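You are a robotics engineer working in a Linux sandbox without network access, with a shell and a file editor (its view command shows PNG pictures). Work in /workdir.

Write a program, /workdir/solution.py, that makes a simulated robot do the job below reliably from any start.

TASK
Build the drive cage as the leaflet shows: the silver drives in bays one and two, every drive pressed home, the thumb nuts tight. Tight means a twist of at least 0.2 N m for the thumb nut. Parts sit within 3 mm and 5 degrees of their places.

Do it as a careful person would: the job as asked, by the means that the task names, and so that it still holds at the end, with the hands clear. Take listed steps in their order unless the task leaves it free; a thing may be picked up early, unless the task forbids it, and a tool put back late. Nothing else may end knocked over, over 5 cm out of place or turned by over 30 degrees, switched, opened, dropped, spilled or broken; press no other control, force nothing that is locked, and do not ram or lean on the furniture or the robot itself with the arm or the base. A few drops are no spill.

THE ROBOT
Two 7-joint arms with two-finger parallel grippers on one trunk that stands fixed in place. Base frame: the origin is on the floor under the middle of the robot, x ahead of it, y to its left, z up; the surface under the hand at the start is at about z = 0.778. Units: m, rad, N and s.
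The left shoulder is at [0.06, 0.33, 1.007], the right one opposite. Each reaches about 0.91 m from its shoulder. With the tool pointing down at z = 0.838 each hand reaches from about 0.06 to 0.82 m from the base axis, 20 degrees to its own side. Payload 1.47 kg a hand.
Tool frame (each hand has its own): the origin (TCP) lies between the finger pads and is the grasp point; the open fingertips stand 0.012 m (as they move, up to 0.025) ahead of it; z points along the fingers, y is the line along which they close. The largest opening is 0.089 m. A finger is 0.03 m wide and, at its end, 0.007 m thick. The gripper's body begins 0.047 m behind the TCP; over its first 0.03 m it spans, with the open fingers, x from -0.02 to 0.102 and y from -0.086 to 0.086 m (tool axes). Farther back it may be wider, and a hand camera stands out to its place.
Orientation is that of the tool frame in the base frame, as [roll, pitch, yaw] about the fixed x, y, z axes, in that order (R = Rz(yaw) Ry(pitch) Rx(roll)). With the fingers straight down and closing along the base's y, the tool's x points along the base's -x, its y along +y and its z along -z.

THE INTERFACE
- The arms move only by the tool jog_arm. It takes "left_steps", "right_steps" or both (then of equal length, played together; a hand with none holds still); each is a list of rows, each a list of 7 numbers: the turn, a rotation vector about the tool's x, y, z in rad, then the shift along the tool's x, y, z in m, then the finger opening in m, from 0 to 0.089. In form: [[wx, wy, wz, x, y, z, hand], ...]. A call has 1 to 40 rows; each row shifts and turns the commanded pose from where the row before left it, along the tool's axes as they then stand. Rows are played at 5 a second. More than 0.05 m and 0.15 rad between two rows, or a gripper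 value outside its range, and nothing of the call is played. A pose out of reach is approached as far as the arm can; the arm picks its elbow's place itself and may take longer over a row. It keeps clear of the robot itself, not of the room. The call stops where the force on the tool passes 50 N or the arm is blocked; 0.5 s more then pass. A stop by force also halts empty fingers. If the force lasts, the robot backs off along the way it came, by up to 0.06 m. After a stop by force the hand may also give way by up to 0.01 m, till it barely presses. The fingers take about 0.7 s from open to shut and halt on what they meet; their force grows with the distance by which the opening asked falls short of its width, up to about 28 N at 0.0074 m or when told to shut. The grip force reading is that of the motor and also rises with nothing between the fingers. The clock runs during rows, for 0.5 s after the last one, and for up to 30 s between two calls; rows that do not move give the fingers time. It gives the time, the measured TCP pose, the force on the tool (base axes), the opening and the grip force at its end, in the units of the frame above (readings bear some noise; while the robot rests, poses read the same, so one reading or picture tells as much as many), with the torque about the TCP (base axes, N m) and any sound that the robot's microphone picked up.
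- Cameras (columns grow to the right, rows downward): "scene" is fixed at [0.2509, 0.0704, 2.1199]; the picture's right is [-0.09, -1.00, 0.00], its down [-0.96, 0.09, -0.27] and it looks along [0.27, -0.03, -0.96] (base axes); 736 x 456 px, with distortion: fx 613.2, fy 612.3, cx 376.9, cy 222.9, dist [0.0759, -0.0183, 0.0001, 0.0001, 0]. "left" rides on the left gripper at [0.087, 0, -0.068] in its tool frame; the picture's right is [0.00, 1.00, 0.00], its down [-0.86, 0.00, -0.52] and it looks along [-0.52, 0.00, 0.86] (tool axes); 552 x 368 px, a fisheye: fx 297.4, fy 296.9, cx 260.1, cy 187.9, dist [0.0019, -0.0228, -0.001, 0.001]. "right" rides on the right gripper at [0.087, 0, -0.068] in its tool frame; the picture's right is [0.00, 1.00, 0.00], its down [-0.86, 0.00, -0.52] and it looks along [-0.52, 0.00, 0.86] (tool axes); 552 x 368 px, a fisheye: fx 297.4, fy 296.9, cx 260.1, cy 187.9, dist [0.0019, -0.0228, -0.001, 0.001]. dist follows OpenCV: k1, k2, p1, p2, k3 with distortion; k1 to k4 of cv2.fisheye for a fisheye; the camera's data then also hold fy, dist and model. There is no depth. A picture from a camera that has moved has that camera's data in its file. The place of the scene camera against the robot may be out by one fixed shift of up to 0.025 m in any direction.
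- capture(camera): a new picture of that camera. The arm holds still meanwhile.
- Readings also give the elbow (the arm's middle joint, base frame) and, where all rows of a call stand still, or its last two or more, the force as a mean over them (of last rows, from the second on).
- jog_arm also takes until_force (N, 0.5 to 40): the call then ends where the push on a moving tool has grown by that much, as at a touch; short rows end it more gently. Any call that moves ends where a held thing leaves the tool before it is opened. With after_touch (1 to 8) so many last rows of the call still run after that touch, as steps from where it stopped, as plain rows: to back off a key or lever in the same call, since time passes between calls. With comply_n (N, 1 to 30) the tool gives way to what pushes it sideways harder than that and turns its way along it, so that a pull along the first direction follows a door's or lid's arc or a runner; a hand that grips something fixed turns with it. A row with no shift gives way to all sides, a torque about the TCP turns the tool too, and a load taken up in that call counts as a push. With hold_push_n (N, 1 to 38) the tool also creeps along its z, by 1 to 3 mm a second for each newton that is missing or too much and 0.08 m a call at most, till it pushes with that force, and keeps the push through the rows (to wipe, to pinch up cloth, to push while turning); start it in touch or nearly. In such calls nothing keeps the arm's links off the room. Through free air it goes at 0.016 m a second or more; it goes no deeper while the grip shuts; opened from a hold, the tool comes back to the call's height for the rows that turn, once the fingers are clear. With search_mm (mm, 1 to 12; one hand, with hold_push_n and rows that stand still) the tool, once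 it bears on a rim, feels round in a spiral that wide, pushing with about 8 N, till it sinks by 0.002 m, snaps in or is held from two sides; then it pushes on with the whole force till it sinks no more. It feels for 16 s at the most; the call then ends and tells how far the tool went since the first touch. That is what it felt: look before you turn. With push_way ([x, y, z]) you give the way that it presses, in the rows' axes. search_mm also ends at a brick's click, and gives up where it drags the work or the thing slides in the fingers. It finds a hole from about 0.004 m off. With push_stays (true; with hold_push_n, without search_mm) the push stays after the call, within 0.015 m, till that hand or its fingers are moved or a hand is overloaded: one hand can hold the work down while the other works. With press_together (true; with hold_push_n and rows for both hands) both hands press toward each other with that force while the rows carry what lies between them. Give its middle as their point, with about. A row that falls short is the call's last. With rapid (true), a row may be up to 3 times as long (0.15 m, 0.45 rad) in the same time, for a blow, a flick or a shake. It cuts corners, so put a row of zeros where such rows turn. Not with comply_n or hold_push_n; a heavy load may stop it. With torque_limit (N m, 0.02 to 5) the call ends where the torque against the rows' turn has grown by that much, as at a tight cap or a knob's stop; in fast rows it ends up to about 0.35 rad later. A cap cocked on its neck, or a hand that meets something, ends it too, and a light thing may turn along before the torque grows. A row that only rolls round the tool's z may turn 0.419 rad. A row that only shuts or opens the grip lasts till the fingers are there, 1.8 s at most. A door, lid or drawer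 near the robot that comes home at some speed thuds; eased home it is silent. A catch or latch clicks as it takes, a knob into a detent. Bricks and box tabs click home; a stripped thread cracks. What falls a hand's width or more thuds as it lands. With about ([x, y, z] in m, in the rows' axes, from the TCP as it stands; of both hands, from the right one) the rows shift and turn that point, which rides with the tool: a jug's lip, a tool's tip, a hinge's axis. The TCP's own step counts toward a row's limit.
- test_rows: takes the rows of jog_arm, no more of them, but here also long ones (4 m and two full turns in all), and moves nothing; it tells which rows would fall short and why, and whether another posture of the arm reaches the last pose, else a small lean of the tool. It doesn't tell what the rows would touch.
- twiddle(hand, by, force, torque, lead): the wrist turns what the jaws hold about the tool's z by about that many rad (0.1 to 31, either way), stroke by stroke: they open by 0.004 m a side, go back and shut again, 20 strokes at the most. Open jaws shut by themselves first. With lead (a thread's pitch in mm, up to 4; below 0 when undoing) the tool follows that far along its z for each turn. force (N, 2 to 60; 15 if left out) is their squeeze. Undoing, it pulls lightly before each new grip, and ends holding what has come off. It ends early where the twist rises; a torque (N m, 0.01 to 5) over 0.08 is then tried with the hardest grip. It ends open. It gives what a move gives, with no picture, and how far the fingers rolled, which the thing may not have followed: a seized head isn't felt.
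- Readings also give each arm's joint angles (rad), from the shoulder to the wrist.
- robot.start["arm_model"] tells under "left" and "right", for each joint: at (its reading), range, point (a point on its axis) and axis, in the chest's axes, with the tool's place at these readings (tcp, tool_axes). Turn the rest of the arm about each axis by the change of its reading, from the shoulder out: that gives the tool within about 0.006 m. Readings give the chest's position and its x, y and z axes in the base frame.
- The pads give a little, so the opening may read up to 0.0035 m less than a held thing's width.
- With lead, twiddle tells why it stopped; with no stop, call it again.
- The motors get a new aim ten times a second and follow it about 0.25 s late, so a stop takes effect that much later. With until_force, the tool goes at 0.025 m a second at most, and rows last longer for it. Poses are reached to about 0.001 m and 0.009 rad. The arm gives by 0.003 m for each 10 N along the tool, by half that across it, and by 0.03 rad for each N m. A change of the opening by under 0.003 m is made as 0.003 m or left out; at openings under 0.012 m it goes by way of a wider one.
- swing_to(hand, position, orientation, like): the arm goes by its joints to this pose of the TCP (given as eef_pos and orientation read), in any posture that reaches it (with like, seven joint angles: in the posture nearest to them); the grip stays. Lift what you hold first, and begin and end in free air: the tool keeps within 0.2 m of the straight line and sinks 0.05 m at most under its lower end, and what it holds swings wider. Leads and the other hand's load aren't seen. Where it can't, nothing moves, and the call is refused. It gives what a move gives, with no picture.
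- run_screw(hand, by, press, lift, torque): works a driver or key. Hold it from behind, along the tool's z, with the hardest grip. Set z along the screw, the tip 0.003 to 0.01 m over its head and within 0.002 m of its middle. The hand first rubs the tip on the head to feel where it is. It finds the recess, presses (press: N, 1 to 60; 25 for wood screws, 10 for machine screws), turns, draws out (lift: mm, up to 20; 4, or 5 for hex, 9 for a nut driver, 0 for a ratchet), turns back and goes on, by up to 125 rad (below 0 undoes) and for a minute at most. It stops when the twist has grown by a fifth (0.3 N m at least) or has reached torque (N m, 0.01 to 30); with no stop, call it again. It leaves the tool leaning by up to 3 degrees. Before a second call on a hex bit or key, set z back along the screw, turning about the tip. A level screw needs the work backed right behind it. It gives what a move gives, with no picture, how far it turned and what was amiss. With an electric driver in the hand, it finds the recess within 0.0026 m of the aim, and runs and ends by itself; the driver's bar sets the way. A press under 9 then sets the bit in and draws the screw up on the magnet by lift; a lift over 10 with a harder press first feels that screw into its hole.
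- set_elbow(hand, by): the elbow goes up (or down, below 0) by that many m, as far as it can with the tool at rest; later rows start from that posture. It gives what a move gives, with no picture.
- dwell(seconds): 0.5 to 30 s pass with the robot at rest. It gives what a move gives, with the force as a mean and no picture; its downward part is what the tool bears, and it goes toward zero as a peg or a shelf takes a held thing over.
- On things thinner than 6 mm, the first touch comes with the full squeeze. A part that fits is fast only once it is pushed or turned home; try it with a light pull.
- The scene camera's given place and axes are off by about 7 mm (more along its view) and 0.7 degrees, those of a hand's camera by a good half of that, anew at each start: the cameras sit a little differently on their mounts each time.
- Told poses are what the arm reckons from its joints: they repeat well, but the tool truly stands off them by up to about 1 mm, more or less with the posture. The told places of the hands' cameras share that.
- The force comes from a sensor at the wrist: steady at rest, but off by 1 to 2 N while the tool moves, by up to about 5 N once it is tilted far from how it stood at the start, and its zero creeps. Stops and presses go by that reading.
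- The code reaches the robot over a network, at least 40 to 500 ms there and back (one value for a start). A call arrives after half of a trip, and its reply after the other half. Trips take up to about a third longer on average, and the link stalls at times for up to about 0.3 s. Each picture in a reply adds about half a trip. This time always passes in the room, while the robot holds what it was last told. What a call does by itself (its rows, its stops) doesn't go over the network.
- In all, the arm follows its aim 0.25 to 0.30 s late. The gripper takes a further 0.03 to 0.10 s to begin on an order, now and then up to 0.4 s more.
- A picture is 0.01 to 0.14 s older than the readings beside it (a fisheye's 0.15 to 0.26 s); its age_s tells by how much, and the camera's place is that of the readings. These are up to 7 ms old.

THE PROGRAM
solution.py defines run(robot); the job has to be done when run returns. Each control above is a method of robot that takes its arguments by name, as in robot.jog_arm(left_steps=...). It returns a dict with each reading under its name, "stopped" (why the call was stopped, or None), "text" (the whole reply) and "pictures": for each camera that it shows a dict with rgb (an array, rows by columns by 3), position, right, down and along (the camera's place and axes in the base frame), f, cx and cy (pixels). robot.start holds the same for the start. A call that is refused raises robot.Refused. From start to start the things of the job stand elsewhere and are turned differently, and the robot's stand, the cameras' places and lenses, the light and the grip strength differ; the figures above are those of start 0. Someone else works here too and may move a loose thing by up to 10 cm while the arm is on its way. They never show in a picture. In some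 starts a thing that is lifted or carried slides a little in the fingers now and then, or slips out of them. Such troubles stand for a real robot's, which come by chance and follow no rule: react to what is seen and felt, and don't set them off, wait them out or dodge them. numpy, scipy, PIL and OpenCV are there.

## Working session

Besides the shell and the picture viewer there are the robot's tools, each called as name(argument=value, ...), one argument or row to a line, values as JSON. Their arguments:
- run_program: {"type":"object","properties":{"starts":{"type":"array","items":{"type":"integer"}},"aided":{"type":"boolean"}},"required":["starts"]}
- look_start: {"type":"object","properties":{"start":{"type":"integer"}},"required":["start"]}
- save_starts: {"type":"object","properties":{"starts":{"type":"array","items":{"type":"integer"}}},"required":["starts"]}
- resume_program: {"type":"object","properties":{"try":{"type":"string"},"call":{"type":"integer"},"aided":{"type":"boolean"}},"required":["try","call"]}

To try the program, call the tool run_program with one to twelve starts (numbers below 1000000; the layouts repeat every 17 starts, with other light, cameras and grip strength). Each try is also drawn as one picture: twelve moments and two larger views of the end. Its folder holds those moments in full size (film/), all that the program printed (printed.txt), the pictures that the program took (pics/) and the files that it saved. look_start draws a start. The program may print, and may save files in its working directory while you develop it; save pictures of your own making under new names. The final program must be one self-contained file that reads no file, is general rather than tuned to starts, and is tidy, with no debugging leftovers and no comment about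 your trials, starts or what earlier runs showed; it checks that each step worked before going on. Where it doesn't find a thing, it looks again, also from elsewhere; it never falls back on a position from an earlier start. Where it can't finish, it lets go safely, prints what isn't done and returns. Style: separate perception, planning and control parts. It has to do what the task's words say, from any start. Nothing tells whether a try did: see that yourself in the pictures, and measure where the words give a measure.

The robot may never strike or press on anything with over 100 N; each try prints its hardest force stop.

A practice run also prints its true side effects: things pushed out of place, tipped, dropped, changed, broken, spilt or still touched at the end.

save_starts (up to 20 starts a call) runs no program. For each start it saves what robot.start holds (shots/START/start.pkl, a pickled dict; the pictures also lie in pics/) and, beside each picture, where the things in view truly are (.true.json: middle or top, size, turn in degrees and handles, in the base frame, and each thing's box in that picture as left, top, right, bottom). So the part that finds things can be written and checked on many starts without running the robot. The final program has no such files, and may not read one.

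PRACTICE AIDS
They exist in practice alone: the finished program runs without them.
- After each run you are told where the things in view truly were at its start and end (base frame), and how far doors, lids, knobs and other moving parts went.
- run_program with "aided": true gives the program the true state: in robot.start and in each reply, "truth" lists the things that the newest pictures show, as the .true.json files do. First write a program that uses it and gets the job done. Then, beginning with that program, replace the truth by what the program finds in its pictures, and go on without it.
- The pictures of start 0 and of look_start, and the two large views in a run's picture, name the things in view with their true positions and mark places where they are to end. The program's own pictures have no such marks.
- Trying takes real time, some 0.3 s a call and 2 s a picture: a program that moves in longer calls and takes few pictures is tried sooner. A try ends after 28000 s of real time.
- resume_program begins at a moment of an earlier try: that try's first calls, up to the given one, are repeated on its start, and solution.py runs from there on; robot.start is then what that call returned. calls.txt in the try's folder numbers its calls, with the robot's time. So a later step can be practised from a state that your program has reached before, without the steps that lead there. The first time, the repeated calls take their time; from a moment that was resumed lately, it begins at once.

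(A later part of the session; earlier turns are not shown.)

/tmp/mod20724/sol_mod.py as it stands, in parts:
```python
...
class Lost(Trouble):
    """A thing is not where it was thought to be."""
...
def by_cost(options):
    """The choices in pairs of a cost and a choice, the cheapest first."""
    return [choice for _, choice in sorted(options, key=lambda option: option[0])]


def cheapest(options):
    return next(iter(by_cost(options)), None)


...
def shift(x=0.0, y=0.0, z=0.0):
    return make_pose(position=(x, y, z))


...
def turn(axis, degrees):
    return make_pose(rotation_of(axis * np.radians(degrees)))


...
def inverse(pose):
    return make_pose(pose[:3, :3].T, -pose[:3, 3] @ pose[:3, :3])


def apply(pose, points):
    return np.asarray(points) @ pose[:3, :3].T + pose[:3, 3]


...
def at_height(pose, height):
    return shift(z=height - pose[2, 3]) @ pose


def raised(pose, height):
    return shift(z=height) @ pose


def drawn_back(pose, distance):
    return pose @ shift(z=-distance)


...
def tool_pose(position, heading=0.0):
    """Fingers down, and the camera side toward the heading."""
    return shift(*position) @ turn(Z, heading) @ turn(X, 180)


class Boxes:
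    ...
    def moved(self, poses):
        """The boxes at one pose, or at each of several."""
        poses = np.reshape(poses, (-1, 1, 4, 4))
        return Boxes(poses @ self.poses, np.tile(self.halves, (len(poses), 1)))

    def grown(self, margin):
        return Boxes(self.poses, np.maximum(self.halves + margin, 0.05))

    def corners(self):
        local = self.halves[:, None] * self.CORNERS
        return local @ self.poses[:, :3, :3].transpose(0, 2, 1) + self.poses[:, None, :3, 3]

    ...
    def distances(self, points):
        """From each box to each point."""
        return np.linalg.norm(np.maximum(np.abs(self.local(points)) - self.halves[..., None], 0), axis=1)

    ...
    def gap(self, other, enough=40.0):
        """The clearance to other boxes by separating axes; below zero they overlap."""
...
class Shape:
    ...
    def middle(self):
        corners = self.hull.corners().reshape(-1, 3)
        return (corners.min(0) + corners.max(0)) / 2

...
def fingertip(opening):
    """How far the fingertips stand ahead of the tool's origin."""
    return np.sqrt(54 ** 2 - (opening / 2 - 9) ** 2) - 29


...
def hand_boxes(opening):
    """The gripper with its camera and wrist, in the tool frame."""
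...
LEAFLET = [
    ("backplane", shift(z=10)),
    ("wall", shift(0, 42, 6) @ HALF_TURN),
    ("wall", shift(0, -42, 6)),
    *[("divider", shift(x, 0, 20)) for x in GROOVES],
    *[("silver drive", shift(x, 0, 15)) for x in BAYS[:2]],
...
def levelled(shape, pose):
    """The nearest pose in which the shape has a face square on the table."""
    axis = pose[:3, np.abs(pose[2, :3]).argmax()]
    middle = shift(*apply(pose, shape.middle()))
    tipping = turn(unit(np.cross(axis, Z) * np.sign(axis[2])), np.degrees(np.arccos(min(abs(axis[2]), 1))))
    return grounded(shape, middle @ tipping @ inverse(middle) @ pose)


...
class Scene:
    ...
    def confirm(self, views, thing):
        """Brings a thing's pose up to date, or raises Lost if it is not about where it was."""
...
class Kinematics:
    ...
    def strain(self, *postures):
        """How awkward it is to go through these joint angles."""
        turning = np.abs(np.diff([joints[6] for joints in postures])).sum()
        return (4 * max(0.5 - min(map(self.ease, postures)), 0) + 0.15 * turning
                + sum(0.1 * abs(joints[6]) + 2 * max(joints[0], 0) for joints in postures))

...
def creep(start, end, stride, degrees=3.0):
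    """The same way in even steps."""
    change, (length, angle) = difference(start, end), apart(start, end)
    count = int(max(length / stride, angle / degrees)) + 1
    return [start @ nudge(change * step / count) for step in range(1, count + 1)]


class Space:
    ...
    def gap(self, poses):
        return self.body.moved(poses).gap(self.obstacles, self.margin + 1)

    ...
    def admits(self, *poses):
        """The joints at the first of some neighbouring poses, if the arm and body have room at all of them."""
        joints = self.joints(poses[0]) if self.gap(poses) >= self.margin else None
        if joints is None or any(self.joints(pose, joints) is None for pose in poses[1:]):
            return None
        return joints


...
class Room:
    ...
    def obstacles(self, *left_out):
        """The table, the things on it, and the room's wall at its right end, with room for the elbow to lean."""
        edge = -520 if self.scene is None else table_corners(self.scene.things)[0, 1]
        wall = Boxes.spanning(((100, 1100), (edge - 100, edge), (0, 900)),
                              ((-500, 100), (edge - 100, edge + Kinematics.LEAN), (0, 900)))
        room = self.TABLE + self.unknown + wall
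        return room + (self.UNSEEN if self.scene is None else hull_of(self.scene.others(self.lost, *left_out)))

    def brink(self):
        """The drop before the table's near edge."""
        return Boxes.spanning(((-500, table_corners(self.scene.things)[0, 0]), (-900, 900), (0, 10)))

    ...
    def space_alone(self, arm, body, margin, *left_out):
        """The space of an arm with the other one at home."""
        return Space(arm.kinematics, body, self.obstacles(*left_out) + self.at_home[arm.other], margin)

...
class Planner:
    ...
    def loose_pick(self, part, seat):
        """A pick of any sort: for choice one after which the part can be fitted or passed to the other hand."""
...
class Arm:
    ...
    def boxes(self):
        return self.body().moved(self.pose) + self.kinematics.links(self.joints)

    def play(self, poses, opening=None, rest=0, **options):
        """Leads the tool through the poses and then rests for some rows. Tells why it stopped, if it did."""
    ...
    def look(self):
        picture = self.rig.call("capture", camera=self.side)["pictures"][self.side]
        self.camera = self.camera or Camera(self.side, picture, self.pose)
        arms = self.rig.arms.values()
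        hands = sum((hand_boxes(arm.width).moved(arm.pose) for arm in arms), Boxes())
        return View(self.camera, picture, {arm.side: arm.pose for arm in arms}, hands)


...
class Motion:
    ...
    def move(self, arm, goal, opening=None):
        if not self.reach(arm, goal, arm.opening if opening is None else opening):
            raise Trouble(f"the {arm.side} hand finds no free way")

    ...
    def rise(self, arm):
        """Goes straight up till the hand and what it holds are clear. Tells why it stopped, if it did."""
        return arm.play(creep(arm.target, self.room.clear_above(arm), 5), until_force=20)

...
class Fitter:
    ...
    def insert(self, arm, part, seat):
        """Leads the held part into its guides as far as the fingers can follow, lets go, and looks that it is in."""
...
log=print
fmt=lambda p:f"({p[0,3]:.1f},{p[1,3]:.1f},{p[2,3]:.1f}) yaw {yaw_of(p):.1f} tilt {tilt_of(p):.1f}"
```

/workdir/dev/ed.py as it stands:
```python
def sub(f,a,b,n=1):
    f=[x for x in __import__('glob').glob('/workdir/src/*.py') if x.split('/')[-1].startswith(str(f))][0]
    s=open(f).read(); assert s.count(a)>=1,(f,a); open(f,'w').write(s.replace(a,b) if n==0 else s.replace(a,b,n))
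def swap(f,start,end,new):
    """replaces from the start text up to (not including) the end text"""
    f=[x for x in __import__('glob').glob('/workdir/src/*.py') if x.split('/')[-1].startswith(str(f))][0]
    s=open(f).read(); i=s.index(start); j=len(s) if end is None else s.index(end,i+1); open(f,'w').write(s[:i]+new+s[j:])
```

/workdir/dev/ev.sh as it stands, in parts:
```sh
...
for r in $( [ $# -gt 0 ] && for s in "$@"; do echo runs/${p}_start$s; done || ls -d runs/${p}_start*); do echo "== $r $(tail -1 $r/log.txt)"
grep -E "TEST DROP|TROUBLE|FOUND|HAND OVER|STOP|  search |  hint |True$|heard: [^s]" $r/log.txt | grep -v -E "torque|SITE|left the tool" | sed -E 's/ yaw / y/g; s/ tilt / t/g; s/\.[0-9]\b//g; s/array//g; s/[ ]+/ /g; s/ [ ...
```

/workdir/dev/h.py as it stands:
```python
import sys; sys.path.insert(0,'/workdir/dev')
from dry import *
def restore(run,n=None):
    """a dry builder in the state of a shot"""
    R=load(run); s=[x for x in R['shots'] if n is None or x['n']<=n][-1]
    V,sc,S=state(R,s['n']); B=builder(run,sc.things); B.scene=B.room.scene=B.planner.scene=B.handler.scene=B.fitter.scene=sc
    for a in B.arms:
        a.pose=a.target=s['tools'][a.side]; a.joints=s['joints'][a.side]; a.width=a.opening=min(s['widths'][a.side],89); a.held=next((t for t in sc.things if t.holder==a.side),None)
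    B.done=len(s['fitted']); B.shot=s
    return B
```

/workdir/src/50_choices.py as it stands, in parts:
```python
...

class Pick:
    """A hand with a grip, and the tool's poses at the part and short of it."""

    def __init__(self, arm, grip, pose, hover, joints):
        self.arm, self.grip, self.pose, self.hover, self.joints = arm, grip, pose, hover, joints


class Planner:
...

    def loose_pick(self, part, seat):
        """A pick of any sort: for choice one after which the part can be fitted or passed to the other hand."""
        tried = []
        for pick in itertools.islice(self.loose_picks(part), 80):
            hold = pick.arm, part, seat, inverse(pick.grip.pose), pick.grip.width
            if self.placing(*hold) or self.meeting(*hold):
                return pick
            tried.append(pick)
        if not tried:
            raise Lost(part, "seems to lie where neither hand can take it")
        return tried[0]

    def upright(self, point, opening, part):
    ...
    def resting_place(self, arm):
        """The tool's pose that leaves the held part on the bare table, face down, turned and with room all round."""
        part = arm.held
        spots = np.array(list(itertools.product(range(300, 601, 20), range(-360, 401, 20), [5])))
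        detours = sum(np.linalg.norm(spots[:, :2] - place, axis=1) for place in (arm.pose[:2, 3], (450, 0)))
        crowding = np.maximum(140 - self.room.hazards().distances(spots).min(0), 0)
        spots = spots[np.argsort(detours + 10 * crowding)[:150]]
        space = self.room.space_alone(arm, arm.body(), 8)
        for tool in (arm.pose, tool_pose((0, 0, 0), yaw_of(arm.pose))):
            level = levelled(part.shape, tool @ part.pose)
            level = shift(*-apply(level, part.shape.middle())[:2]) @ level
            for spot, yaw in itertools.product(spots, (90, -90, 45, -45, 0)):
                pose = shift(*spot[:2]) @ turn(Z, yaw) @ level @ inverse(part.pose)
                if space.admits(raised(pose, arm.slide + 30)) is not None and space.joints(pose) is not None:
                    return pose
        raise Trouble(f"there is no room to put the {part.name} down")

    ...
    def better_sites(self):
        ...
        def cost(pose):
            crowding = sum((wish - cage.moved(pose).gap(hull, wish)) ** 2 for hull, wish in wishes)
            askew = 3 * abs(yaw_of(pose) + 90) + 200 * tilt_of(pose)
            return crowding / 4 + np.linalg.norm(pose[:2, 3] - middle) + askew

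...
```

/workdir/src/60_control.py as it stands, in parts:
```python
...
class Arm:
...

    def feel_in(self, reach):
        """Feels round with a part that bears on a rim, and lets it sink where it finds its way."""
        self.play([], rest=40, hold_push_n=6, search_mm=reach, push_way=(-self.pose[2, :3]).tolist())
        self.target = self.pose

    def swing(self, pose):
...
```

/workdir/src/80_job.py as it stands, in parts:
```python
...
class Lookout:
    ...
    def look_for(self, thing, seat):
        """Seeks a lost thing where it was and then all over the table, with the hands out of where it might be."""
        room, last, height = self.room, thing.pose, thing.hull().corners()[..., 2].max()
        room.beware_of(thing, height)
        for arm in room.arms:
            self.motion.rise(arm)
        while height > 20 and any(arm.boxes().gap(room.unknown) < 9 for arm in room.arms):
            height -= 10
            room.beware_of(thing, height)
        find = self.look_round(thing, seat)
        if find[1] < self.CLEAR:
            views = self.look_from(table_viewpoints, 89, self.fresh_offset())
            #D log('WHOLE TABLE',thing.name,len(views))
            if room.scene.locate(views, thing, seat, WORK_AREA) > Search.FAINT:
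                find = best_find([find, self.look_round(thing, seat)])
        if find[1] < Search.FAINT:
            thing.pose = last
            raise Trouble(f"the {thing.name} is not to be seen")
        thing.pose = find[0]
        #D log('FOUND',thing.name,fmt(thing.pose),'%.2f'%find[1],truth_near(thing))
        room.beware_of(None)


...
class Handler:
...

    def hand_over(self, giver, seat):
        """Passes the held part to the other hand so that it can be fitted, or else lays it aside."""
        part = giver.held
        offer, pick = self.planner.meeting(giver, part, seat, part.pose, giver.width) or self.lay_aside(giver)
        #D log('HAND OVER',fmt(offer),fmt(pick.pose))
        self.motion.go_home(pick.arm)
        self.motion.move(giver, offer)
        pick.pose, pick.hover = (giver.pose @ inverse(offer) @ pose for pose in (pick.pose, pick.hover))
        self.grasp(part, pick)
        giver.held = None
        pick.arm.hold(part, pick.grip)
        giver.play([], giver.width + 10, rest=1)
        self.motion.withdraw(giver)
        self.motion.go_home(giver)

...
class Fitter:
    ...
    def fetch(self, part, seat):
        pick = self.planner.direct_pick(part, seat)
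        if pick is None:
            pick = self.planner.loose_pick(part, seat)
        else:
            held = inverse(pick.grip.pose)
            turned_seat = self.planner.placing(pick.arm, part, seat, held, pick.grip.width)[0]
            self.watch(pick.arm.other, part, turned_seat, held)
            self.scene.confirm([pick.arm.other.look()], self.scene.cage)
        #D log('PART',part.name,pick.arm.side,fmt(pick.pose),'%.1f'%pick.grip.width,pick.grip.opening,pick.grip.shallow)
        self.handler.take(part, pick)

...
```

```bash
cd /workdir; python3 - <<'E'
import cv2,numpy as np
ims=[cv2.imread(f'runs/045_start400/pics/{n}.png') for n in ('378_left','381_left','385_left','394_right')]
cv2.imwrite('/tmp/a.png',np.vstack([np.hstack(ims[:2]),np.hstack(ims[2:])]))
E
cat src/40_planning.py
```

```text
# ----------------------------------------------------------------------------
# Planning: reach, clearance and routes
# ----------------------------------------------------------------------------

class Kinematics:
    """An arm's joints, from the model that the robot gives, solved with the elbow upright."""

    MOVING = [0, 1, 3, 4, 5, 6]
    LEAN = 45

    def __init__(self, start, side):
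        model = start["arm_model"][side]
        chest = np.array(start["chest position"]) * 1000 - TABLE_HEIGHT * Z
        self.zero, self.limits = np.array(model["at"]), np.array(model["range"])
        self.points, self.axes = np.array(model["point"]) * 1000 + chest, unit(np.array(model["axis"]))
        rotation = Rotation.from_matrix(np.array(model["tool_axes"]).T).as_matrix()
        self.tool = make_pose(rotation, np.array(model["tcp"]) * 1000 + chest)

    def forward(self, joints):
        """The tool's pose, and a point and the direction of each joint's axis."""
        rotation, offset, points, axes = np.eye(3), np.zeros(3), [], []
        for point, axis, angle in zip(self.points, self.axes, joints - self.zero):
            points.append(rotation @ point + offset)
            axes.append(rotation @ axis)
            rotation = rotation @ rotation_of(axis * angle)
            offset = points[-1] - rotation @ point
        return make_pose(rotation, offset) @ self.tool, np.array(points), np.array(axes)

    def guess(self, pose):
        wrist = pose[:3, 3] - 247 * pose[:3, 2] - self.points[0]
        bend = np.interp(np.linalg.norm(wrist), (300, 550, 720), (2.7, 1.9, 0.8))
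        lean = 1.6 - np.arcsin(unit(wrist)[2]) - 0.54 * bend
        joints = np.array([np.arctan2(wrist[1], wrist[0]) * np.sign(self.axes[0, 2]), lean, 0, bend, 0, 1.2, 0])
        for index, goal, moved in ((4, -pose[:3, 2], lambda tool: -tool[:3, 2]),
                                   (5, -pose[:3, 2], lambda tool: -tool[:3, 2]),
                                   (6, pose[:3, 0], lambda tool: tool[:3, 0])):
            tool, _, axes = self.forward(joints)
            now, wanted = np.cross(axes[index], moved(tool)), np.cross(axes[index], goal)
            joints[index] += np.arctan2(np.cross(now, wanted) @ axes[index], now @ wanted)
        return joints

    def slopes(self, joints, pose):
        """How the tool moves with each joint, and how far it has to go to a pose."""
        tool, points, axes = self.forward(joints)
        error = np.r_[pose[:3, 3] - tool[:3, 3], 300 * cv2.Rodrigues(pose[:3, :3] @ tool[:3, :3].T)[0][:, 0]]
        return np.c_[np.cross(axes, tool[:3, 3] - points), 300 * axes], error

    def solve(self, pose, near=None):
        """The joints for a pose, or None where it lies out of easy reach."""
        joints = self.guess(pose) if near is None else near * [1, 1, 0, 1, 1, 1, 1]
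        for _ in range(30):
            slopes, error = self.slopes(joints, pose)
            if np.linalg.norm(error) < 0.5:
                if near is None:
                    joints[[4, 6]] = (joints[[4, 6]] + np.pi) % (2 * np.pi) - np.pi
                return joints if self.ease(joints) > 0 else None
            slopes = slopes[self.MOVING]
            step = np.linalg.solve(slopes @ slopes.T + 30 * np.eye(6), slopes @ error)
            joints[self.MOVING] += step * min(1, 0.5 / np.abs(step).max())
        return None

    def ease(self, joints):
        """How far the joints are from their limits and from a cramped or stretched posture, in rad."""
        return min((joints - self.limits[:, 0]).min() - 0.1, (self.limits[:, 1] - joints).min() - 0.1,
                   1.9 - abs(joints[0]), joints[1] + 1.1, joints[3] - 0.65, 2.95 - joints[3],
                   joints[5] - 0.2, 2.6 - joints[5])

    def strain(self, *postures):
        """How awkward it is to go through these joint angles."""
        turning = np.abs(np.diff([joints[6] for joints in postures])).sum()
        return (4 * max(0.5 - min(map(self.ease, postures)), 0) + 0.15 * turning
                + sum(0.1 * abs(joints[6]) + 2 * max(joints[0], 0) for joints in postures))

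    def stray(self, joints):
        """How far the elbow leans aside or the shoulder is twisted, as a share of what routes allow for."""
        points = self.forward(joints)[1]
        lean = (points[3] - points[1]) @ unit(np.cross(Z, points[5] - points[1]))
        return max(abs(lean) / self.LEAN, abs(joints[2]))

    def upright_stretch(self, joints, route):
        """The first part of a route, till the elbow strays as the arm turns each joint as little as it can."""
        for count, pose in enumerate(route):
            for _ in range(2):
                slopes, error = self.slopes(joints, pose)
                joints = joints + np.linalg.lstsq(slopes.T, error, rcond=1e-4)[0]
            if count > 1 and self.stray(joints) > 1:
                return route[:count]
        return route

    def links(self, joints):
        """Boxes round the upper arm, the forearm and the wrist."""
        points = self.forward(joints)[1]
        poses, halves = [], []
        for start, end, radius in ((points[1], points[3], 60), (points[3], points[5], 50), (points[5], points[6], 42)):
            along = unit(end - start)
            across = unit(np.cross(along, Z + 1e-3 * X))
            poses.append(make_pose(np.c_[along, across, np.cross(along, across)], (start + end) / 2))
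            halves.append((np.linalg.norm(end - start) / 2 + 0.8 * radius, radius, radius))
        return Boxes(poses, halves)


def eased(count):
    """Fractions of a way that is begun and ended slowly."""
    steps = np.arange(1, count + 1) / count
    return steps * steps * (3 - 2 * steps)


def glide(start, end, stride=30.0):
    """Poses along the straight way from one pose to another, the first left out."""
    change, (length, angle) = difference(start, end), apart(start, end)
    return [start @ nudge(change * part) for part in eased(int(1.5 * max(length / stride, angle / 7)) + 1)]


def creep(start, end, stride, degrees=3.0):
    """The same way in even steps."""
    change, (length, angle) = difference(start, end), apart(start, end)
    count = int(max(length / stride, angle / degrees)) + 1
    return [start @ nudge(change * step / count) for step in range(1, count + 1)]


class Space:
    """The room that one arm has, with a body on its wrist, between the obstacles."""

    def __init__(self, kinematics, body, obstacles, margin=8.0):
        self.kinematics, self.body, self.obstacles, self.margin = kinematics, body, obstacles, margin

    def gap(self, poses):
        return self.body.moved(poses).gap(self.obstacles, self.margin + 1)

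    def joints(self, pose, near=None):
        """The joints for a pose, or None if the arm does not reach it or has no room there."""
        joints = self.kinematics.solve(pose, near)
        if joints is None or self.kinematics.links(joints).gap(self.obstacles, 11) < 10:
            return None
        return joints

    def admits(self, *poses):
        """The joints at the first of some neighbouring poses, if the arm and body have room at all of them."""
        joints = self.joints(poses[0]) if self.gap(poses) >= self.margin else None
        if joints is None or any(self.joints(pose, joints) is None for pose in poses[1:]):
            return None
        return joints


class Router:
    """Finds a way between two poses: out from the first, across at some height, and in to the second.

    A load is kept low and away from hazards, so that little comes of it if it falls.
    """

    SIDESTEPS = [shift()] + [shift(*spin[:3, 0] * length) for spin in spins(45) for length in (100, 170)]

    def __init__(self, space, load=None, hazards=None):
        self.space, self.load, self.hazards = space, load, hazards
        self.solved, self.checked = {}, {}

    def joints(self, pose):
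        if pose.tobytes() not in self.solved:
            self.solved[pose.tobytes()] = self.space.kinematics.solve(pose)
        return self.solved[pose.tobytes()]

    def between(self, start, end, fractions):
        """Poses on the straight line, turning the way that the joints can."""
        first, change = self.joints(start), self.joints(end) - self.joints(start)
        if apart(start, end)[1] < 30 and np.abs(change).max() < 2:
            return [start @ nudge(difference(start, end) * part) for part in fractions]
        ends = [self.space.kinematics.forward(first + change * part)[0] for part in (0, 1)]
        errors = [difference(tool, pose) * [0, 0, 0, 1, 1, 1] for tool, pose in zip(ends, (start, end))]
        return [make_pose(self.space.kinematics.forward(first + change * part)[0][:3, :3],
                          start[:3, 3] + (end - start)[:3, 3] * part)
                @ nudge(errors[0] + (errors[1] - errors[0]) * part) for part in fractions]

    def steps(self, start, end, stride):
        turned = np.abs(self.joints(end) - self.joints(start))
        angle = max(np.radians(apart(start, end)[1]), turned.max(), turned[[0, 4, 6]].sum())
        return max(apart(start, end)[0] / stride, angle / 0.135)

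    def is_free(self, start, end):
        key = start.tobytes() + end.tobytes()
        if key not in self.checked:
            reached = self.joints(start) is not None and self.joints(end) is not None
            self.checked[key] = reached and self.has_room(start, end)
        return self.checked[key]

    def has_room(self, start, end):
        poses = self.between(start, end, np.linspace(0, 1, int(self.steps(start, end, 14)) + 2))
        needed = min([self.space.margin] + [gap - 0.5 for pose, gap in self.ends if pose is start or pose is end])
        if self.space.gap(poses) < needed:
            return False
        joints = self.joints(start)
        for pose in poses[3::3] + poses[-1:]:
            joints = self.space.joints(pose, joints)
            if joints is None:
                return False
        return np.abs(joints - self.joints(end)).max() < 0.5

    def cost(self, way):
        if self.load is None:
            return np.linalg.norm(np.diff([pose[:3, 3] for pose in way], axis=0), axis=1).sum() + 15 * len(way)
        points = np.array([apply(pose, self.load) for pose in way])
        lengths = np.linalg.norm(np.diff(points, axis=0), axis=1)
        along = points[:-1, None] + np.diff(points, axis=0)[:, None] * (np.arange(8)[:, None] + 0.5) / 8
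        nearest = self.hazards.distances(along * [1, 1, 0] + 5 * Z).min(0).reshape(-1, 8)
        risks = 1 + along[..., 2] / 60 + 5 * np.clip(1 - nearest / 80, 0, 1)
        return lengths @ risks.mean(1) + 40 * len(way)

    def ways(self, start, goal):
        highs = max(start[2, 3], goal[2, 3]) + np.array([0, 50, 90, 130, 180])
        yield [start, goal]
        for low, high in [*zip(highs, highs), *itertools.product([start[2, 3]], highs)]:
            first, last = at_height(start, low), at_height(goal, high)
            for out, back in itertools.product(self.SIDESTEPS, repeat=2):
                way = [start, first, out @ first, back @ at_height(goal, low), back @ last, last, goal]
                kept = [pose for before, pose in zip(way, way[1:-1])
                        if np.abs(pose - before).max() > 1e-6 and np.abs(pose - goal).max() > 1e-6]
                yield [start, *kept, goal]

    def plain_way(self, start, goal):
        if self.load is None and self.is_free(start, goal):
            return [start, goal]
        for way in sorted(self.ways(start, goal), key=self.cost):
            legs = list(zip(way, way[1:]))
            if all(self.is_free(*leg) for leg in [legs[0], *legs[::-1]]):
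                return way
        return None

    def branch(self, tree, toward, length):
        """Adds to a tree of ways a free leg toward a pose, no longer than so many steps. Gives the new way, if any."""
        way = min(tree, key=lambda way: self.steps(way[-1], toward, 14))
        share = length / max(self.steps(way[-1], toward, 14), length)
        pose = toward if share == 1 else self.between(way[-1], toward, [share])[0]
        if not self.is_free(way[-1], pose) or self.space.gap(pose) < self.space.margin:
            return None
        tree.append(way + [pose])
        return tree[-1]

    def winding_way(self, start, goal):
        """Grows trees of free legs from both ends, toward poses drawn by lot, till they meet."""
        lots, trees = np.random.default_rng(0), [[[start]], [[goal]]]
        for _ in range(1500):
            trees.reverse()
            near = trees[0][lots.integers(len(trees[0]))][-1]
            toward = shift(*lots.normal((-30, 0, 50), 90)) @ near @ nudge(lots.normal(0, (0, 0, 0, 0.3, 0.3, 0.8)))
            out = self.joints(toward) is not None and self.branch(trees[0], toward, 8)
            back = out and self.branch(trees[1], out[-1], 8)
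            while back and back[-1] is not out[-1]:
                back = self.branch(trees[1], out[-1], 8)
            if back:
                way = out + back[-2::-1]
                return self.shortened(way if way[0] is start else way[::-1])
        return None

    def shortened(self, way):
        if len(way) < 3:
            return way
        last = next((index for index in range(len(way) - 1, 1, -1) if self.is_free(way[0], way[index])), 1)
        return way[:1] + self.shortened(way[last:])

    def route(self, start, joints, goal, stride):
        """The poses to play, or None if no way is free."""
        self.solved[start.tobytes()] = joints
        self.ends = [(pose, self.space.gap(pose)) for pose in (start, goal)]
        if self.joints(goal) is None or self.space.joints(goal) is None or self.ends[1][1] < 0:
            return None
        way = self.plain_way(start, goal) or self.winding_way(start, goal)
        if way is None:
            return None
        poses = [start]
        for first, last in zip(way, way[1:]):
            for pose in self.between(first, last, eased(int(1.5 * self.steps(first, last, stride)) + 2)):
                poses += creep(poses[-1], pose, 43, 7.8)
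        return poses[1:]
```

View /tmp/a.png

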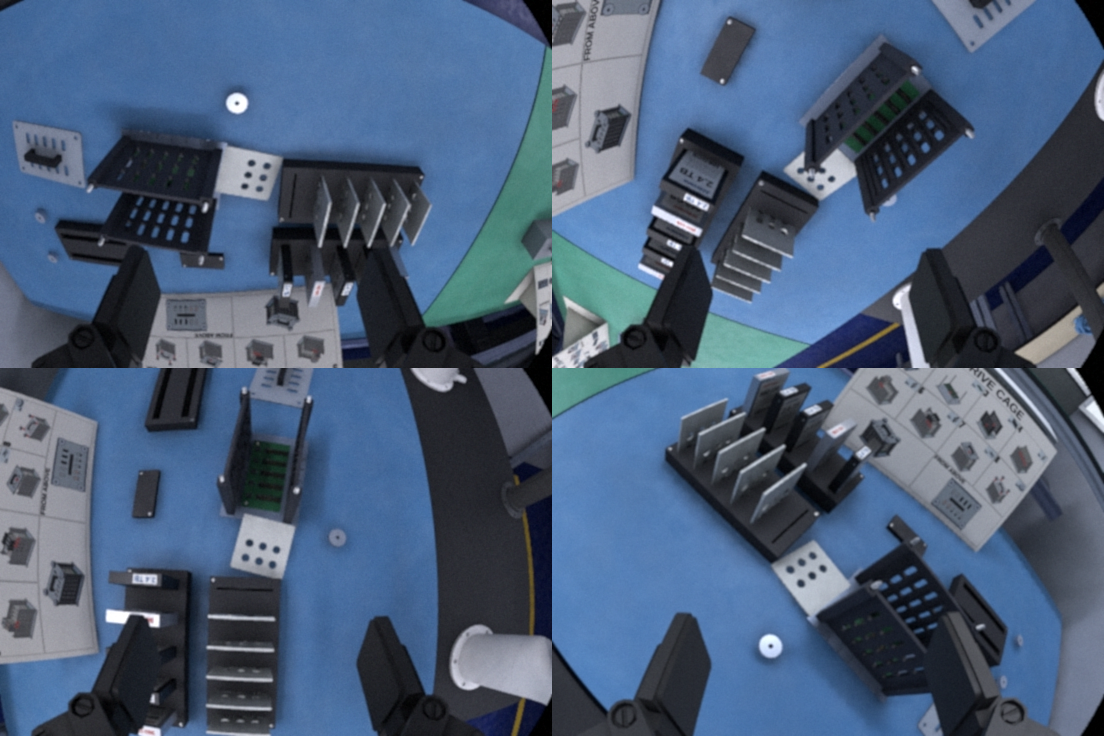

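```bash
cd /workdir; grep -l "neither hand can take" runs/*/log.txt | while read f; do echo "$f $(grep -c 'neither hand can take' $f) $(grep -B1 -m1 'neither hand can take' $f | head -1 | cut -c1-120) :: $(tail -1 ${f%log.txt}printed.txt | cut -c1-60)"; done; echo; grep -h "FOUND" runs/04[0-5]_*/log.txt | wc -l; grep -h "TEST DROP" runs/04[0-5]_*/log.txt | wc -l; grep -h "slipped out" runs/04[0-6]_*/printed.txt | sed 's/ of the.*//' | sort | uniq -c; for p in 040 041 042 043 044 045 046; do echo $p $(ls -d runs/${p}_* | wc -l) $(cat runs/${p}_*/printed.txt | grep -c "is built") $(cat runs/${p}_*/printed.txt | grep -c "slipped") $(cat runs/${p}_*/printed.txt | grep -c "as a test"); done
```

```text
runs/028_start0/log.txt 5 [390 1155s] FOUND divider (513.1,177.4,19.2) yaw 16.9 tilt 89.9 ('middle', array([525. , 139.2,  19.3]), 'truth', (array :: EXC <run_path>.Trouble: no further try is left
runs/028_start1/log.txt 5 [86 278s] FOUND backplane (552.9,-0.7,0.8) yaw 82.4 tilt 179.5 ('middle', array([552.9,  -0.7,  -4.2]), 'truth', (array( :: EXC <run_path>.Trouble: no further try is left
runs/028_start7/log.txt 5 [132 460s] FOUND backplane (760.3,9.2,15.1) yaw 87.5 tilt 177.6 ('middle', array([760.4,   9.3,  10.1]), 'truth', (array :: EXC <run_path>.Trouble: no further try is left
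runs/039_start0/log.txt 3 [887 2525s] FOUND nut (446.5,-625.7,16.7) yaw 5.1 tilt 138.0 ('middle', array([ 446.3, -620.1,   10.4]), 'truth', None) :: The cage is built, with its drives pressed home and its nuts
runs/039_start3/log.txt 6 [983 3149s] FOUND nut (1019.7,451.3,123.5) yaw -54.1 tilt 91.7 ('middle', array([1022.5,  443.3,  123.2]), 'truth', None :: Trying again: neither hand can take the nut where it lies.
runs/039_start9/log.txt 15 [642 1996s] FOUND nut (793.5,23.0,12.6) yaw 100.5 tilt 90.0 ('middle', array([785.1,  21.4,  12.6]), 'truth', None) :: The cage is built, with its drives pressed home and its nuts
runs/040_start6/log.txt 6 [567 1434s] FOUND black drive (438.2,277.0,19.3) yaw -147.0 tilt 91.3 ('middle', array([488.2, 277. ,  18.2]), 'truth',  :: Stopping: no further try is left. Not fitted: black drive (2
runs/041_start105/log.txt 8 [1286 3629s] FOUND black drive (425.4,-38.4,118.4) yaw 91.7 tilt 168.7 ('middle', array([425.4, -48.2,  69.4]), 'truth', :: Stopping: no further try is left. Not fitted: black drive (1
runs/041_start121/log.txt 10 [1275 3296s] FOUND silver drive (785.1,86.6,38.8) yaw -8.5 tilt 89.8 ('middle', array([777.7,  37.1,  38.9]), 'truth', ( :: Stopping: no further try is left. Not fitted: silver drive (
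runs/045_start400/log.txt 11 [347 1048s] FOUND divider (475.9,178.8,1.7) yaw 81.2 tilt 85.5 0.62 ('middle', array([466.9, 140. ,   4.8]), 'truth', No :: Stopping: no further try is left. Not fitted: divider (6), s

184
97
      8 Trying again: the backplane slipped out
     10 Trying again: the black drive slipped out
      3 Trying again: the cover slipped out
     13 Trying again: the divider slipped out
      1 Trying again: the floor slipped out
      4 Trying again: the nut slipped out
      6 Trying again: the silver drive slipped out
      1 Trying again: the wall slipped out
040 8 5 14 25
041 10 7 4 37
042 12 10 2 0
043 10 9 4 0
044 11 11 8 0
045 10 9 7 35
046 10 10 7 0
```

```bash
cd /workdir; for r in 040_start6 041_start105 041_start121; do echo == $r; grep -E "TEST DROP|TROUBLE|FOUND" runs/$r/log.txt | tail -24 | sed -E 's/ yaw / y/g; s/ tilt / t/g; s/array//g; s/[ ]+/ /g; s/ [0-9]+s\]/]/; s/.(middle|truth).,//g' | cut -c1-170 | head -12; done; for d in runs/040_* runs/041_*; do echo $d $(tail -1 $d/printed.txt | cut -c1-100); done
```

```text
== 040_start6
[94] TEST DROP wall 14 31 (536.8,-59.5,52.0) y-67.6 t0.1
[95] TROUBLE the wall was let fall as a test
[137] FOUND wall (537.2,-63.0,-0.0) y-71.1 t0.0 ( ([537.2, -63. , 55. ]),  (([537., -63., 55.]), -71.0, 0))
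[454] TROUBLE the black drive slipped out of the left hand
[492] FOUND black drive (438.4,277.1,20.3) y-161.1 t92.0 ( ([488.4, 277.1, 18.5]),  (([612., 296., 57.]), -90.0, 5))
[502] TROUBLE the black drive was missed by the fingers
[567] FOUND black drive (438.2,277.0,19.3) y-147.0 t91.3 ( ([488.2, 277. , 18.2]),  (([612., 296., 57.]), -90.0, 5))
[567] TROUBLE neither hand can take the black drive where it lies
[567] TROUBLE neither hand can take the black drive where it lies
[567] TROUBLE neither hand can take the black drive where it lies
[567] TROUBLE neither hand can take the black drive where it lies
[567] TROUBLE neither hand can take the black drive where it lies
== 041_start105
[857] TEST DROP black drive 20 29 (534.1,65.7,137.6) y-88.2 t0.1
[858] TROUBLE the black drive was let fall as a test
[908] FOUND black drive (528.7,-46.9,7.4) y-91.8 t90.0 ( ([533.6, 2.9, 7.4]),  (([533., 3., 7.]), 88.0, 90))
[921] TROUBLE the black drive had to be put down
[964] FOUND black drive (360.7,187.5,7.4) y-134.7 t90.0 ( ([399.3, 219.3, 7.4]),  (([399., 219., 7.]), 45.0, 90))
[1012] TROUBLE the black drive does not sit at its height
[1054] FOUND black drive (426.5,-38.2,118.7) y-87.7 t175.1 ( ([426.9, -42.5, 68.9]),  (([426., -40., 70.]), -88.0, 179))
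[1061] TROUBLE the black drive slipped out of the right hand
[1286] FOUND black drive (425.4,-38.4,118.4) y91.7 t168.7 ( ([425.4, -48.2, 69.4]),  (([425., -40., 70.]), -88.0, 178))
[1286] TROUBLE the black drive seems to lie where neither hand can take it
[1391] FOUND black drive (425.3,-38.3,118.5) y91.5 t169.0 ( ([425.4, -47.8, 69.5]),  (([425., -40., 70.]), -88.0, 178))
[1391] TROUBLE the black drive seems to lie where neither hand can take it
== 041_start121
[977] TEST DROP silver drive 6 33 (515.1,386.8,55.9) y-90.0 t0.0
[978] TROUBLE the silver drive was let fall as a test
[1031] FOUND silver drive (338.2,179.9,18.0) y-68.3 t23.5 ( ([334.1, 160.4, 63.8]),  (([331., 175., 65.]), -90.0, 0))
[1046] TROUBLE the silver drive is not where it was
[1275] FOUND silver drive (785.1,86.6,38.8) y-8.5 t89.8 ( ([777.7, 37.1, 38.9]),  (([606., 387., 56.]), -90.0, 115))
[1275] TROUBLE the silver drive seems to lie where neither hand can take it
[1319] FOUND silver drive (793.4,84.9,38.4) y171.0 t89.0 ( ([785.7, 35.5, 39.3]),  (([606., 387., 56.]), -90.0, 115))
[1319] TROUBLE the silver drive seems to lie where neither hand can take it
[1358] FOUND silver drive (799.2,85.2,39.4) y171.6 t89.9 ( ([791.8, 35.7, 39.5]),  (([606., 387., 56.]), -90.0, 115))
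[1358] TROUBLE the silver drive seems to lie where neither hand can take it
[1405] FOUND silver drive (788.3,86.6,38.5) y171.5 t89.8 ( ([780.9, 37.2, 38.7]),  (([606., 387., 56.]), -90.0, 115))
[1405] TROUBLE the silver drive seems to lie where neither hand can take it
runs/040_start1 The cage is built, with its drives pressed home and its nuts tight.
runs/040_start10 Stopping: no further try is left. Not fitted: black drive (2), cover (1), nut (4).
runs/040_start12 The cage is built, with its drives pressed home and its nuts tight.
runs/040_start14 The cage is built, with its drives pressed home and its nuts tight.
runs/040_start2 Stopping: no further try is left. Not fitted: backplane (1), wall (2), divider (6), silver drive (2)
runs/040_start4 The cage is built, with its drives pressed home and its nuts tight.
runs/040_start6 Stopping: no further try is left. Not fitted: black drive (2), cover (1), nut (4).
runs/040_start8 The cage is built, with its drives pressed home and its nuts tight.
runs/041_start100 The cage is built, with its drives pressed home and its nuts tight.
runs/041_start101 The cage is built, with its drives pressed home and its nuts tight.
runs/041_start102 The cage is built, with its drives pressed home and its nuts tight.
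runs/041_start105 Stopping: no further try is left. Not fitted: black drive (1), cover (1), nut (4).
runs/041_start107 Stopping: no further try is left. Not fitted: divider (6), silver drive (2), black drive (3), cover
runs/041_start109 The cage is built, with its drives pressed home and its nuts tight.
runs/041_start111 The cage is built, with its drives pressed home and its nuts tight.
runs/041_start113 The cage is built, with its drives pressed home and its nuts tight.
runs/041_start115 The cage is built, with its drives pressed home and its nuts tight.
runs/041_start121 Stopping: no further try is left. Not fitted: silver drive (1), black drive (3), cover (1), nut (4).
```

```bash
cd /workdir; cat dev/ed.py; python3 - <<'E'
import sys; sys.path.insert(0,'/workdir/dev')
from ed import *
sub('50','''    def loose_pick(self, part, seat):
        """A pick of any sort: for choice one after which the part can be fitted or passed to the other hand."""
''','''    def loose_pick(self, part, seat):
        """A pick of any sort, if there is one: for choice one after which the part can be fitted or passed on."""
''')
sub('50','''        if not tried:
            raise Lost(part, "seems to lie where neither hand can take it")
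        return tried[0]
''','''        return next(iter(tried), None)

    def ways_out(self, part):
        """Ways, as shifts along the table, by which a part can slide to where there is more room: the best first."""
        hull, hazards, others = part.hull(), self.room.hazards(part), self.scene.others(part)
        wishes = [(thing.hull(), 20 + thing.hull().corners()[..., 2].max() / 2) for thing in others]
        wishes.append((self.room.brink(), 55))
        ways, tried, needed = [[(0, 0)]], {(0, 0)}, min(hull.gap(hazards), 4) - 1
        for way in ways:
            for step in itertools.product((0, -7, 7), repeat=2):
                place = tuple(np.add(way[-1], step))
                if place not in tried and len(way) < 22 and hull.moved(shift(*place)).gap(hazards, 4) > needed:
                    ways.append(way + [place])
                tried.add(place)
        costs = [crowding(hull.moved(shift(*way[-1])), wishes) + 40 * len(way) for way in ways]
        return by_cost((cost, [shift(*place) for place in way]) for cost, way in zip(costs, ways) if cost < costs[0])

    def drag(self, part):
        """An arm, and the tool's poses with which its shut fingertips can draw a part into the open from above."""
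        top = part.hull().corners()[..., 2].max()
        spots = [(*apply(part.pose, part.shape.middle())[:2] + offset, top)
                 for offset in itertools.product((0, -20, 20), repeat=2)]
        spots = [spot for spot in spots if part.hull().distances(spot).min() < 9]
        spaces = {arm: self.room.space_alone(arm, hand_boxes(0), 2, part) for arm in self.arms}
        for way, spot, lean in itertools.product(self.ways_out(part)[:200:20], spots, (0, -20, 20)):
            options = []
            for arm, heading in itertools.product(self.arms, range(0, 360, 15)):
                pose = drawn_back(tool_pose(spot, heading) @ turn(Y, lean), fingertip(0))
                poses = [step @ pose for step in way]
                joints = spaces[arm].admits(drawn_back(pose, 30), *poses)
                if joints is not None:
                    options.append((arm.kinematics.strain(joints), (arm, poses)))
            if options:
                return cheapest(options)
        raise Lost(part, "seems to lie where neither hand can take it")
''')
sub('50','''class Pick:
''','''def crowding(boxes, wishes):
    """How badly some boxes fall short of the gaps that are wished for, each given with the boxes to keep it to."""
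    return sum((wish - boxes.gap(others, wish)) ** 2 for others, wish in wishes)


class Pick:
''')
sub('50','''            crowding = sum((wish - cage.moved(pose).gap(hull, wish)) ** 2 for hull, wish in wishes)
''','')
sub('50','return crowding / 4 + np','return crowding(cage.moved(pose), wishes) / 4 + np')
sub('50','''        crowding = np.maximum(140 - self.room.hazards().distances(spots).min(0), 0)
        spots = spots[np.argsort(detours + 10 * crowding)[:150]]''','''        nearness = np.maximum(140 - self.room.hazards().distances(spots).min(0), 0)
        spots = spots[np.argsort(detours + 10 * nearness)[:150]]''')
E
cat > /tmp/v.py <<'E'
import sys; sys.path.insert(0,'/workdir/dev')
from h import *
B=restore('runs/045_start400',354)
part=B.scene.things[1]; t=time.time()
W=B.planner.ways_out(part); print(len(W),time.time()-t)
for w in W[:200:20]: print([tuple(int(v) for v in s[:2,3]) for s in w][::3],w[-1][:2,3])
arm,poses=B.planner.drag(part); print(arm.side,fmt(poses[0]),fmt(poses[-1]),time.time()-t)
part.pose=levelled(part.shape,poses[-1]@inverse(poses[0])@part.pose)
p=B.planner.loose_pick(part,LEAFLET[3][1]); print(p and (p.arm.side,fmt(p.pose),p.grip.width),time.time()-t)
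E
python3 /tmp/v.py
```

```text
def sub(f,a,b,n=1):
    f=[x for x in __import__('glob').glob('/workdir/src/*.py') if x.split('/')[-1].startswith(str(f))][0]
    s=open(f).read(); assert s.count(a)>=1,(f,a); open(f,'w').write(s.replace(a,b) if n==0 else s.replace(a,b,n))
def swap(f,start,end,new):
    """replaces from the start text up to (not including) the end text"""
    f=[x for x in __import__('glob').glob('/workdir/src/*.py') if x.split('/')[-1].startswith(str(f))][0]
    s=open(f).read(); i=s.index(start); j=len(s) if end is None else s.index(end,i+1); open(f,'w').write(s[:i]+new+s[j:])
1 0.004746437072753906
[(0, 0)] [7. 0.]
right (462.7,147.2,32.4) yaw 120.0 tilt 160.0 (469.7,147.2,32.4) yaw 120.0 tilt 160.0 0.044977664947509766
('left', '(476.8,152.7,17.4) yaw -103.1 tilt 180.0', np.float64(76.0)) 0.9996585845947266
```

```bash
cd /workdir; cat > /tmp/v.py <<'E'
import sys; sys.path.insert(0,'/workdir/dev')
from h import *
B=restore('runs/045_start400',354)
part=B.scene.things[1]; H=B.room.hazards(part)
print(part.hull().corners()[0])
for y in range(14,-15,-7): print(y,np.array([part.hull().moved(shift(x,y)).gap(H) for x in range(-70,71,7)]).round(0))
E
python3 /tmp/v.py
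```

```text
[[512.91 170.11   0.38]
 [494.79  92.44   6.6 ]
 [438.89 187.34  -0.06]
 [420.77 109.67   6.15]
 [512.95 170.34   3.37]
 [494.83  92.67   9.59]
 [438.93 187.58   2.93]
 [420.81 109.9    9.14]]
14 [-5. -5. -5. -1. -2. -3. -4. -4. -4. -4. -4. -4. -4. -4. -4. -4. -4. -4. -4. -4. -4.]
7 [-5. -5. -5. -4. -3. -1.  1. -0. -2. -3. -3. -3. -3. -3. -3. -3. -3. -3. -3. -3. -3.]
0 [-5. -5. -5. -5. -5. -4. -4. -4. -3. -1.  0.  1.  0. -2. -1.  0.  1.  1.  1.  1.  1.]
-7 [-4. -5. -5. -5. -5. -5. -5. -5. -5. -4. -4. -4. -3. -4. -4. -4. -4. -3. -2. -0.  1.]
-14 [-4. -4. -4. -4. -4. -4. -4. -4. -5. -5. -5. -5. -3. -5. -5. -5. -5. -5. -4. -4. -4.]
```

```bash
cd /workdir; python3 - <<'E'
import sys; sys.path.insert(0,'/workdir/dev')
from ed import *
swap('50','    def ways_out(self','    def drag(self','''    def ways_out(self, part):
        """Ways, as shifts along the table, by which a part can slide to where there is more room: the best first."""
        core, hazards = part.hull().grown(-3), self.room.hazards(part)
        wishes = [(thing.hull(), 20 + thing.top() / 2) for thing in self.scene.others(part)] + [(self.room.brink(), 55)]
        ways, tried, needed = [[(0, 0)]], {(0, 0)}, min(core.gap(hazards), 0)
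        for way in ways:
            for step in itertools.product((0, -7, 7), repeat=2):
                place = tuple(np.add(way[-1], step))
                if place not in tried and len(way) < 22 and core.moved(shift(*place)).gap(hazards, 1) >= needed:
                    ways.append(way + [place])
                tried.add(place)
        costs = [crowding(core.moved(shift(*way[-1])), wishes) + 40 * len(way) for way in ways]
        return by_cost((cost, [shift(*place) for place in way]) for cost, way in zip(costs, ways) if cost < costs[0])

''')
sub('50','''        top = part.hull().corners()[..., 2].max()
        spots = [(*apply(part.pose, part.shape.middle())[:2] + offset, top)
''','''        spots = [(*apply(part.pose, part.shape.middle())[:2] + offset, part.top())
''')
sub('80','thing.pose, thing.hull().corners()[..., 2].max()','thing.pose, thing.top()')
E
grep -n "class Thing" -A32 src/20_perception.py; grep -n "corners()\[\.\.\., 2\].max" src/*
```

```text
14:class Thing:
15-    """A shape at a pose: in the base frame, or in the tool frame of the hand that holds it."""
16-
17-    def __init__(self, name, shape, pose, holder=None):
18-        self.name, self.shape, self.pose, self.holder = name, shape, pose, holder
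19-
20-    def at(self, pose):
21-        return Thing(self.name, self.shape, pose, self.holder)
22-
23-    def hull(self):
24-        return self.shape.hull.moved(self.pose)
25-
26-    def pose_in(self, view):
27-        return self.pose if self.holder is None else view.tools[self.holder] @ self.pose
28-
29-
30-def picture_pose(picture):
31-    axes = np.array([picture["right"], picture["down"], picture["along"]]).T
32-    position = np.array(picture["position"]) * 1000 - TABLE_HEIGHT * Z
33-    return make_pose(Rotation.from_matrix(axes).as_matrix(), position)
34-
35-
36-class Camera:
37-    """A fisheye camera on a hand. Its pose is the mount in the tool frame: as told, till it is calibrated."""
38-
39-    def __init__(self, side, picture, tool):
40-        self.side = side
41-        self.focal = np.array([picture["f"], picture["fy"]])
42-        self.centre = np.array([picture["cx"], picture["cy"]])
43-        self.distortion = np.r_[1, picture["dist"]][::-1]
44-        self.size = np.array(picture["rgb"].shape[1::-1])
45-        self.pose = inverse(tool) @ picture_pose(picture)
46-        pixels = np.stack(np.meshgrid(*(np.arange(n) for n in self.size)), -1)
```

```bash
cd /workdir; python3 - <<'E'
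import sys; sys.path.insert(0,'/workdir/dev')
from ed import *
sub('20','''    def pose_in(self, view):''','''    def top(self):
        return self.hull().corners()[..., 2].max()

    def pose_in(self, view):''')
sub('80','''    def hand_over(self, giver, seat):''','''    def slide_clear(self, part):
        """Draws a part that the fingers have no room to take into the open, to be looked for afresh."""
        arm, poses = self.planner.drag(part)
        self.motion.move(arm, raised(poses[0], 25), 0)
        self.scene.confirm([arm.look()], part)
        touched = arm.play(creep(arm.target, raised(poses[0], -12), 2), until_force=3)
        #D log('  DRAG',arm.side,fmt(poses[0]),fmt(poses[-1]),bool(touched),arm.pose[2,3]-poses[0][2,3])
        if touched and arm.pose[2, 3] < poses[0][2, 3] + 4:
            arm.play([], rest=5, **arm.downward(5))
            arm.target = arm.pose
            arm.play([at_height(pose, arm.pose[2, 3]) for pose in poses], **arm.downward(5))
            part.pose = poses[-1] @ inverse(poses[0]) @ part.pose
        arm.target = arm.pose
        self.motion.rise(arm)
        raise Lost(part, "lay where neither hand could take it")

    def hand_over(self, giver, seat):''')
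sub('80','''self.planner.loose_pick(part, seat)
''','''self.planner.loose_pick(part, seat) or self.handler.slide_clear(part)
''')
sub('60','''    def feel_in(self, reach):
        """Feels round with a part that bears on a rim, and lets it sink where it finds its way."""
        self.play([], rest=40, hold_push_n=6, search_mm=reach, push_way=(-self.pose[2, :3]).tolist())
        self.target = self.pose
''','''    def bear_down(self, force, poses=(), **options):
        """Keeps up a push straight down while the tool goes through the poses, or rests."""
        self.play(poses, hold_push_n=force, push_way=(-self.pose[2, :3]).tolist(), **options)
        self.target = self.pose

    def feel_in(self, reach):
        """Feels round with a part that bears on a rim, and lets it sink where it finds its way."""
        self.bear_down(6, rest=40, search_mm=reach)
''')
sub('80','''            arm.play([], rest=5, **arm.downward(5))
            arm.target = arm.pose
            arm.play([at_height(pose, arm.pose[2, 3]) for pose in poses], **arm.downward(5))
''','''            arm.bear_down(5, rest=5)
            arm.bear_down(5, [at_height(pose, arm.pose[2, 3]) for pose in poses])
''')
sub('80','''            part.pose = poses[-1] @ inverse(poses[0]) @ part.pose
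        arm.target = arm.pose
''','''            part.pose = poses[-1] @ inverse(poses[0]) @ part.pose
''')
sub('50','admits(drawn_back(pose, 30), *poses)','admits(raised(pose, 25), *poses)')
E
cat > /tmp/v.py <<'E'
import sys; sys.path.insert(0,'/workdir/dev')
from h import *
B=restore('runs/045_start400',354)
part=B.scene.things[1]; t=time.time()
W=B.planner.ways_out(part); print(len(W),time.time()-t)
for w in W[:200:20]: print([tuple(int(v) for v in s[:2,3]) for s in w][::3],w[-1][:2,3])
arm,poses=B.planner.drag(part); print(arm.side,fmt(poses[0]),fmt(poses[-1]),time.time()-t)
part.pose=levelled(part.shape,poses[-1]@inverse(poses[0])@part.pose)
p=B.planner.loose_pick(part,LEAFLET[3][1]); print(p and (p.arm.side,fmt(p.pose),p.grip.width),time.time()-t)
E
python3 /tmp/v.py; sed -n 340,356p runs/045_start400/calls.txt | cut -c1-100; grep -n "^" runs/045_start400/calls.txt | sed -n 312,322p | cut -c1-100
```

```text
20 0.07845044136047363
[(0, 0), (21, 0), (42, 0), (63, 0), (84, -7), (98, -28), (112, -49)] [126. -63.]
340 1006.9 s capture
341 1016.7 s jog_arm
342 1025.7 s jog_arm
343 1029.4 s jog_arm
344 1029.6 s capture
345 1038.9 s jog_arm
346 1047.5 s jog_arm
347 1047.7 s capture
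348 1069.5 s jog_arm
349 1070.5 s jog_arm
350 1075.9 s jog_arm
351 1077.2 s swing_to
352 1081.6 s jog_arm
353 1086.0 s jog_arm
354 1086.2 s capture
355 1094.4 s jog_arm
356 1094.6 s capture
312:312 913.5 s jog_arm
313:313 914.7 s swing_to
314:314 917.4 s jog_arm
315:315 926.5 s jog_arm
316:316 930.2 s jog_arm
317:317 930.4 s capture
318:318 932.3 s swing_to
319:319 941.1 s jog_arm
320:320 946.8 s jog_arm
321:321 948.0 s swing_to
322:322 949.8 s jog_armTraceback (most recent call last):
  File "/tmp/v.py", line 7, in <module>
    arm,poses=B.planner.drag(part); print(arm.side,fmt(poses[0]),fmt(poses[-1]),time.time()-t)
              ~~~~~~~~~~~~~~^^^^^^
  File "/tmp/mod21103/sol_mod.py", line 1849, in drag
    raise Lost(part, "seems to lie where neither hand can take it")
sol_mod.Lost: the divider seems to lie where neither hand can take it
```

```bash
cd /workdir; cat > /tmp/v.py <<'E'
import sys; sys.path.insert(0,'/workdir/dev')
from h import *
B=restore('runs/045_start400',354)
part=B.scene.things[1]; t=time.time()
W=B.planner.ways_out(part); print(len(W),time.time()-t)
print([tuple(w[-1][:2,3].astype(int).tolist()) for w in W])
m=apply(part.pose,part.shape.middle())[:2]; O=B.room.obstacles(part); hb=hand_boxes(0)
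for way in W[::5]:
  best=[]
  for off in itertools.product((0,-20,20),repeat=2):
    for lx,ly in ((0,0),(0,20),(0,-20),(20,0),(-20,0),(0,35),(0,-35),(35,0),(-35,0)):
        for h in range(0,360,15):
            pose=drawn_back(tool_pose((*m+off,part.top()),h)@turn(Y,ly)@turn(X,lx),fingertip(0))
            best.append((round(hb.moved([s@pose for s in way]).gap(O,10),1),off,lx,ly,h))
  best.sort(reverse=True); print(way[-1][:2,3],sum(b[0]>2 for b in best),best[:4])
E
python3 /tmp/v.py
```

```text
20 0.08034658432006836
[(126, -63), (126, -56), (119, -70), (119, -63), (126, -49), (119, -56), (119, -49), (126, -42), (112, -70), (112, -63), (119, -42), (112, -56), (126, -35), (112, -49), (133, -35), (119, -35), (105, -70), (112, -42), (105, -63), (105, -56)]
[126. -63.] 0 [(np.float64(-0.1), (0, 20), 0, 20, 315), (np.float64(-0.1), (0, 20), 0, 0, 135), (np.float64(-2.5), (0, 20), 0, 0, 0), (np.float64(-2.9), (20, 0), -35, 0, 270)]
[119. -56.] 0 [(np.float64(-0.1), (0, 20), 0, 20, 315), (np.float64(-0.1), (0, 20), 0, 0, 135), (np.float64(-2.5), (0, 20), 0, 0, 0), (np.float64(-2.9), (20, 0), -35, 0, 270)]
[119. -42.] 0 [(np.float64(1.7), (0, 20), 0, -20, 150), (np.float64(0.7), (0, 20), 0, 20, 330), (np.float64(-0.1), (0, 20), 0, 20, 315), (np.float64(-0.1), (0, 20), 0, 0, 135)]
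[119. -35.] 0 [(np.float64(1.2), (-20, 20), 0, 20, 315), (np.float64(1.0), (20, 0), 0, 35, 330), (np.float64(-0.4), (20, 0), 0, -20, 150), (np.float64(-1.1), (20, 0), 0, 20, 330)]
```

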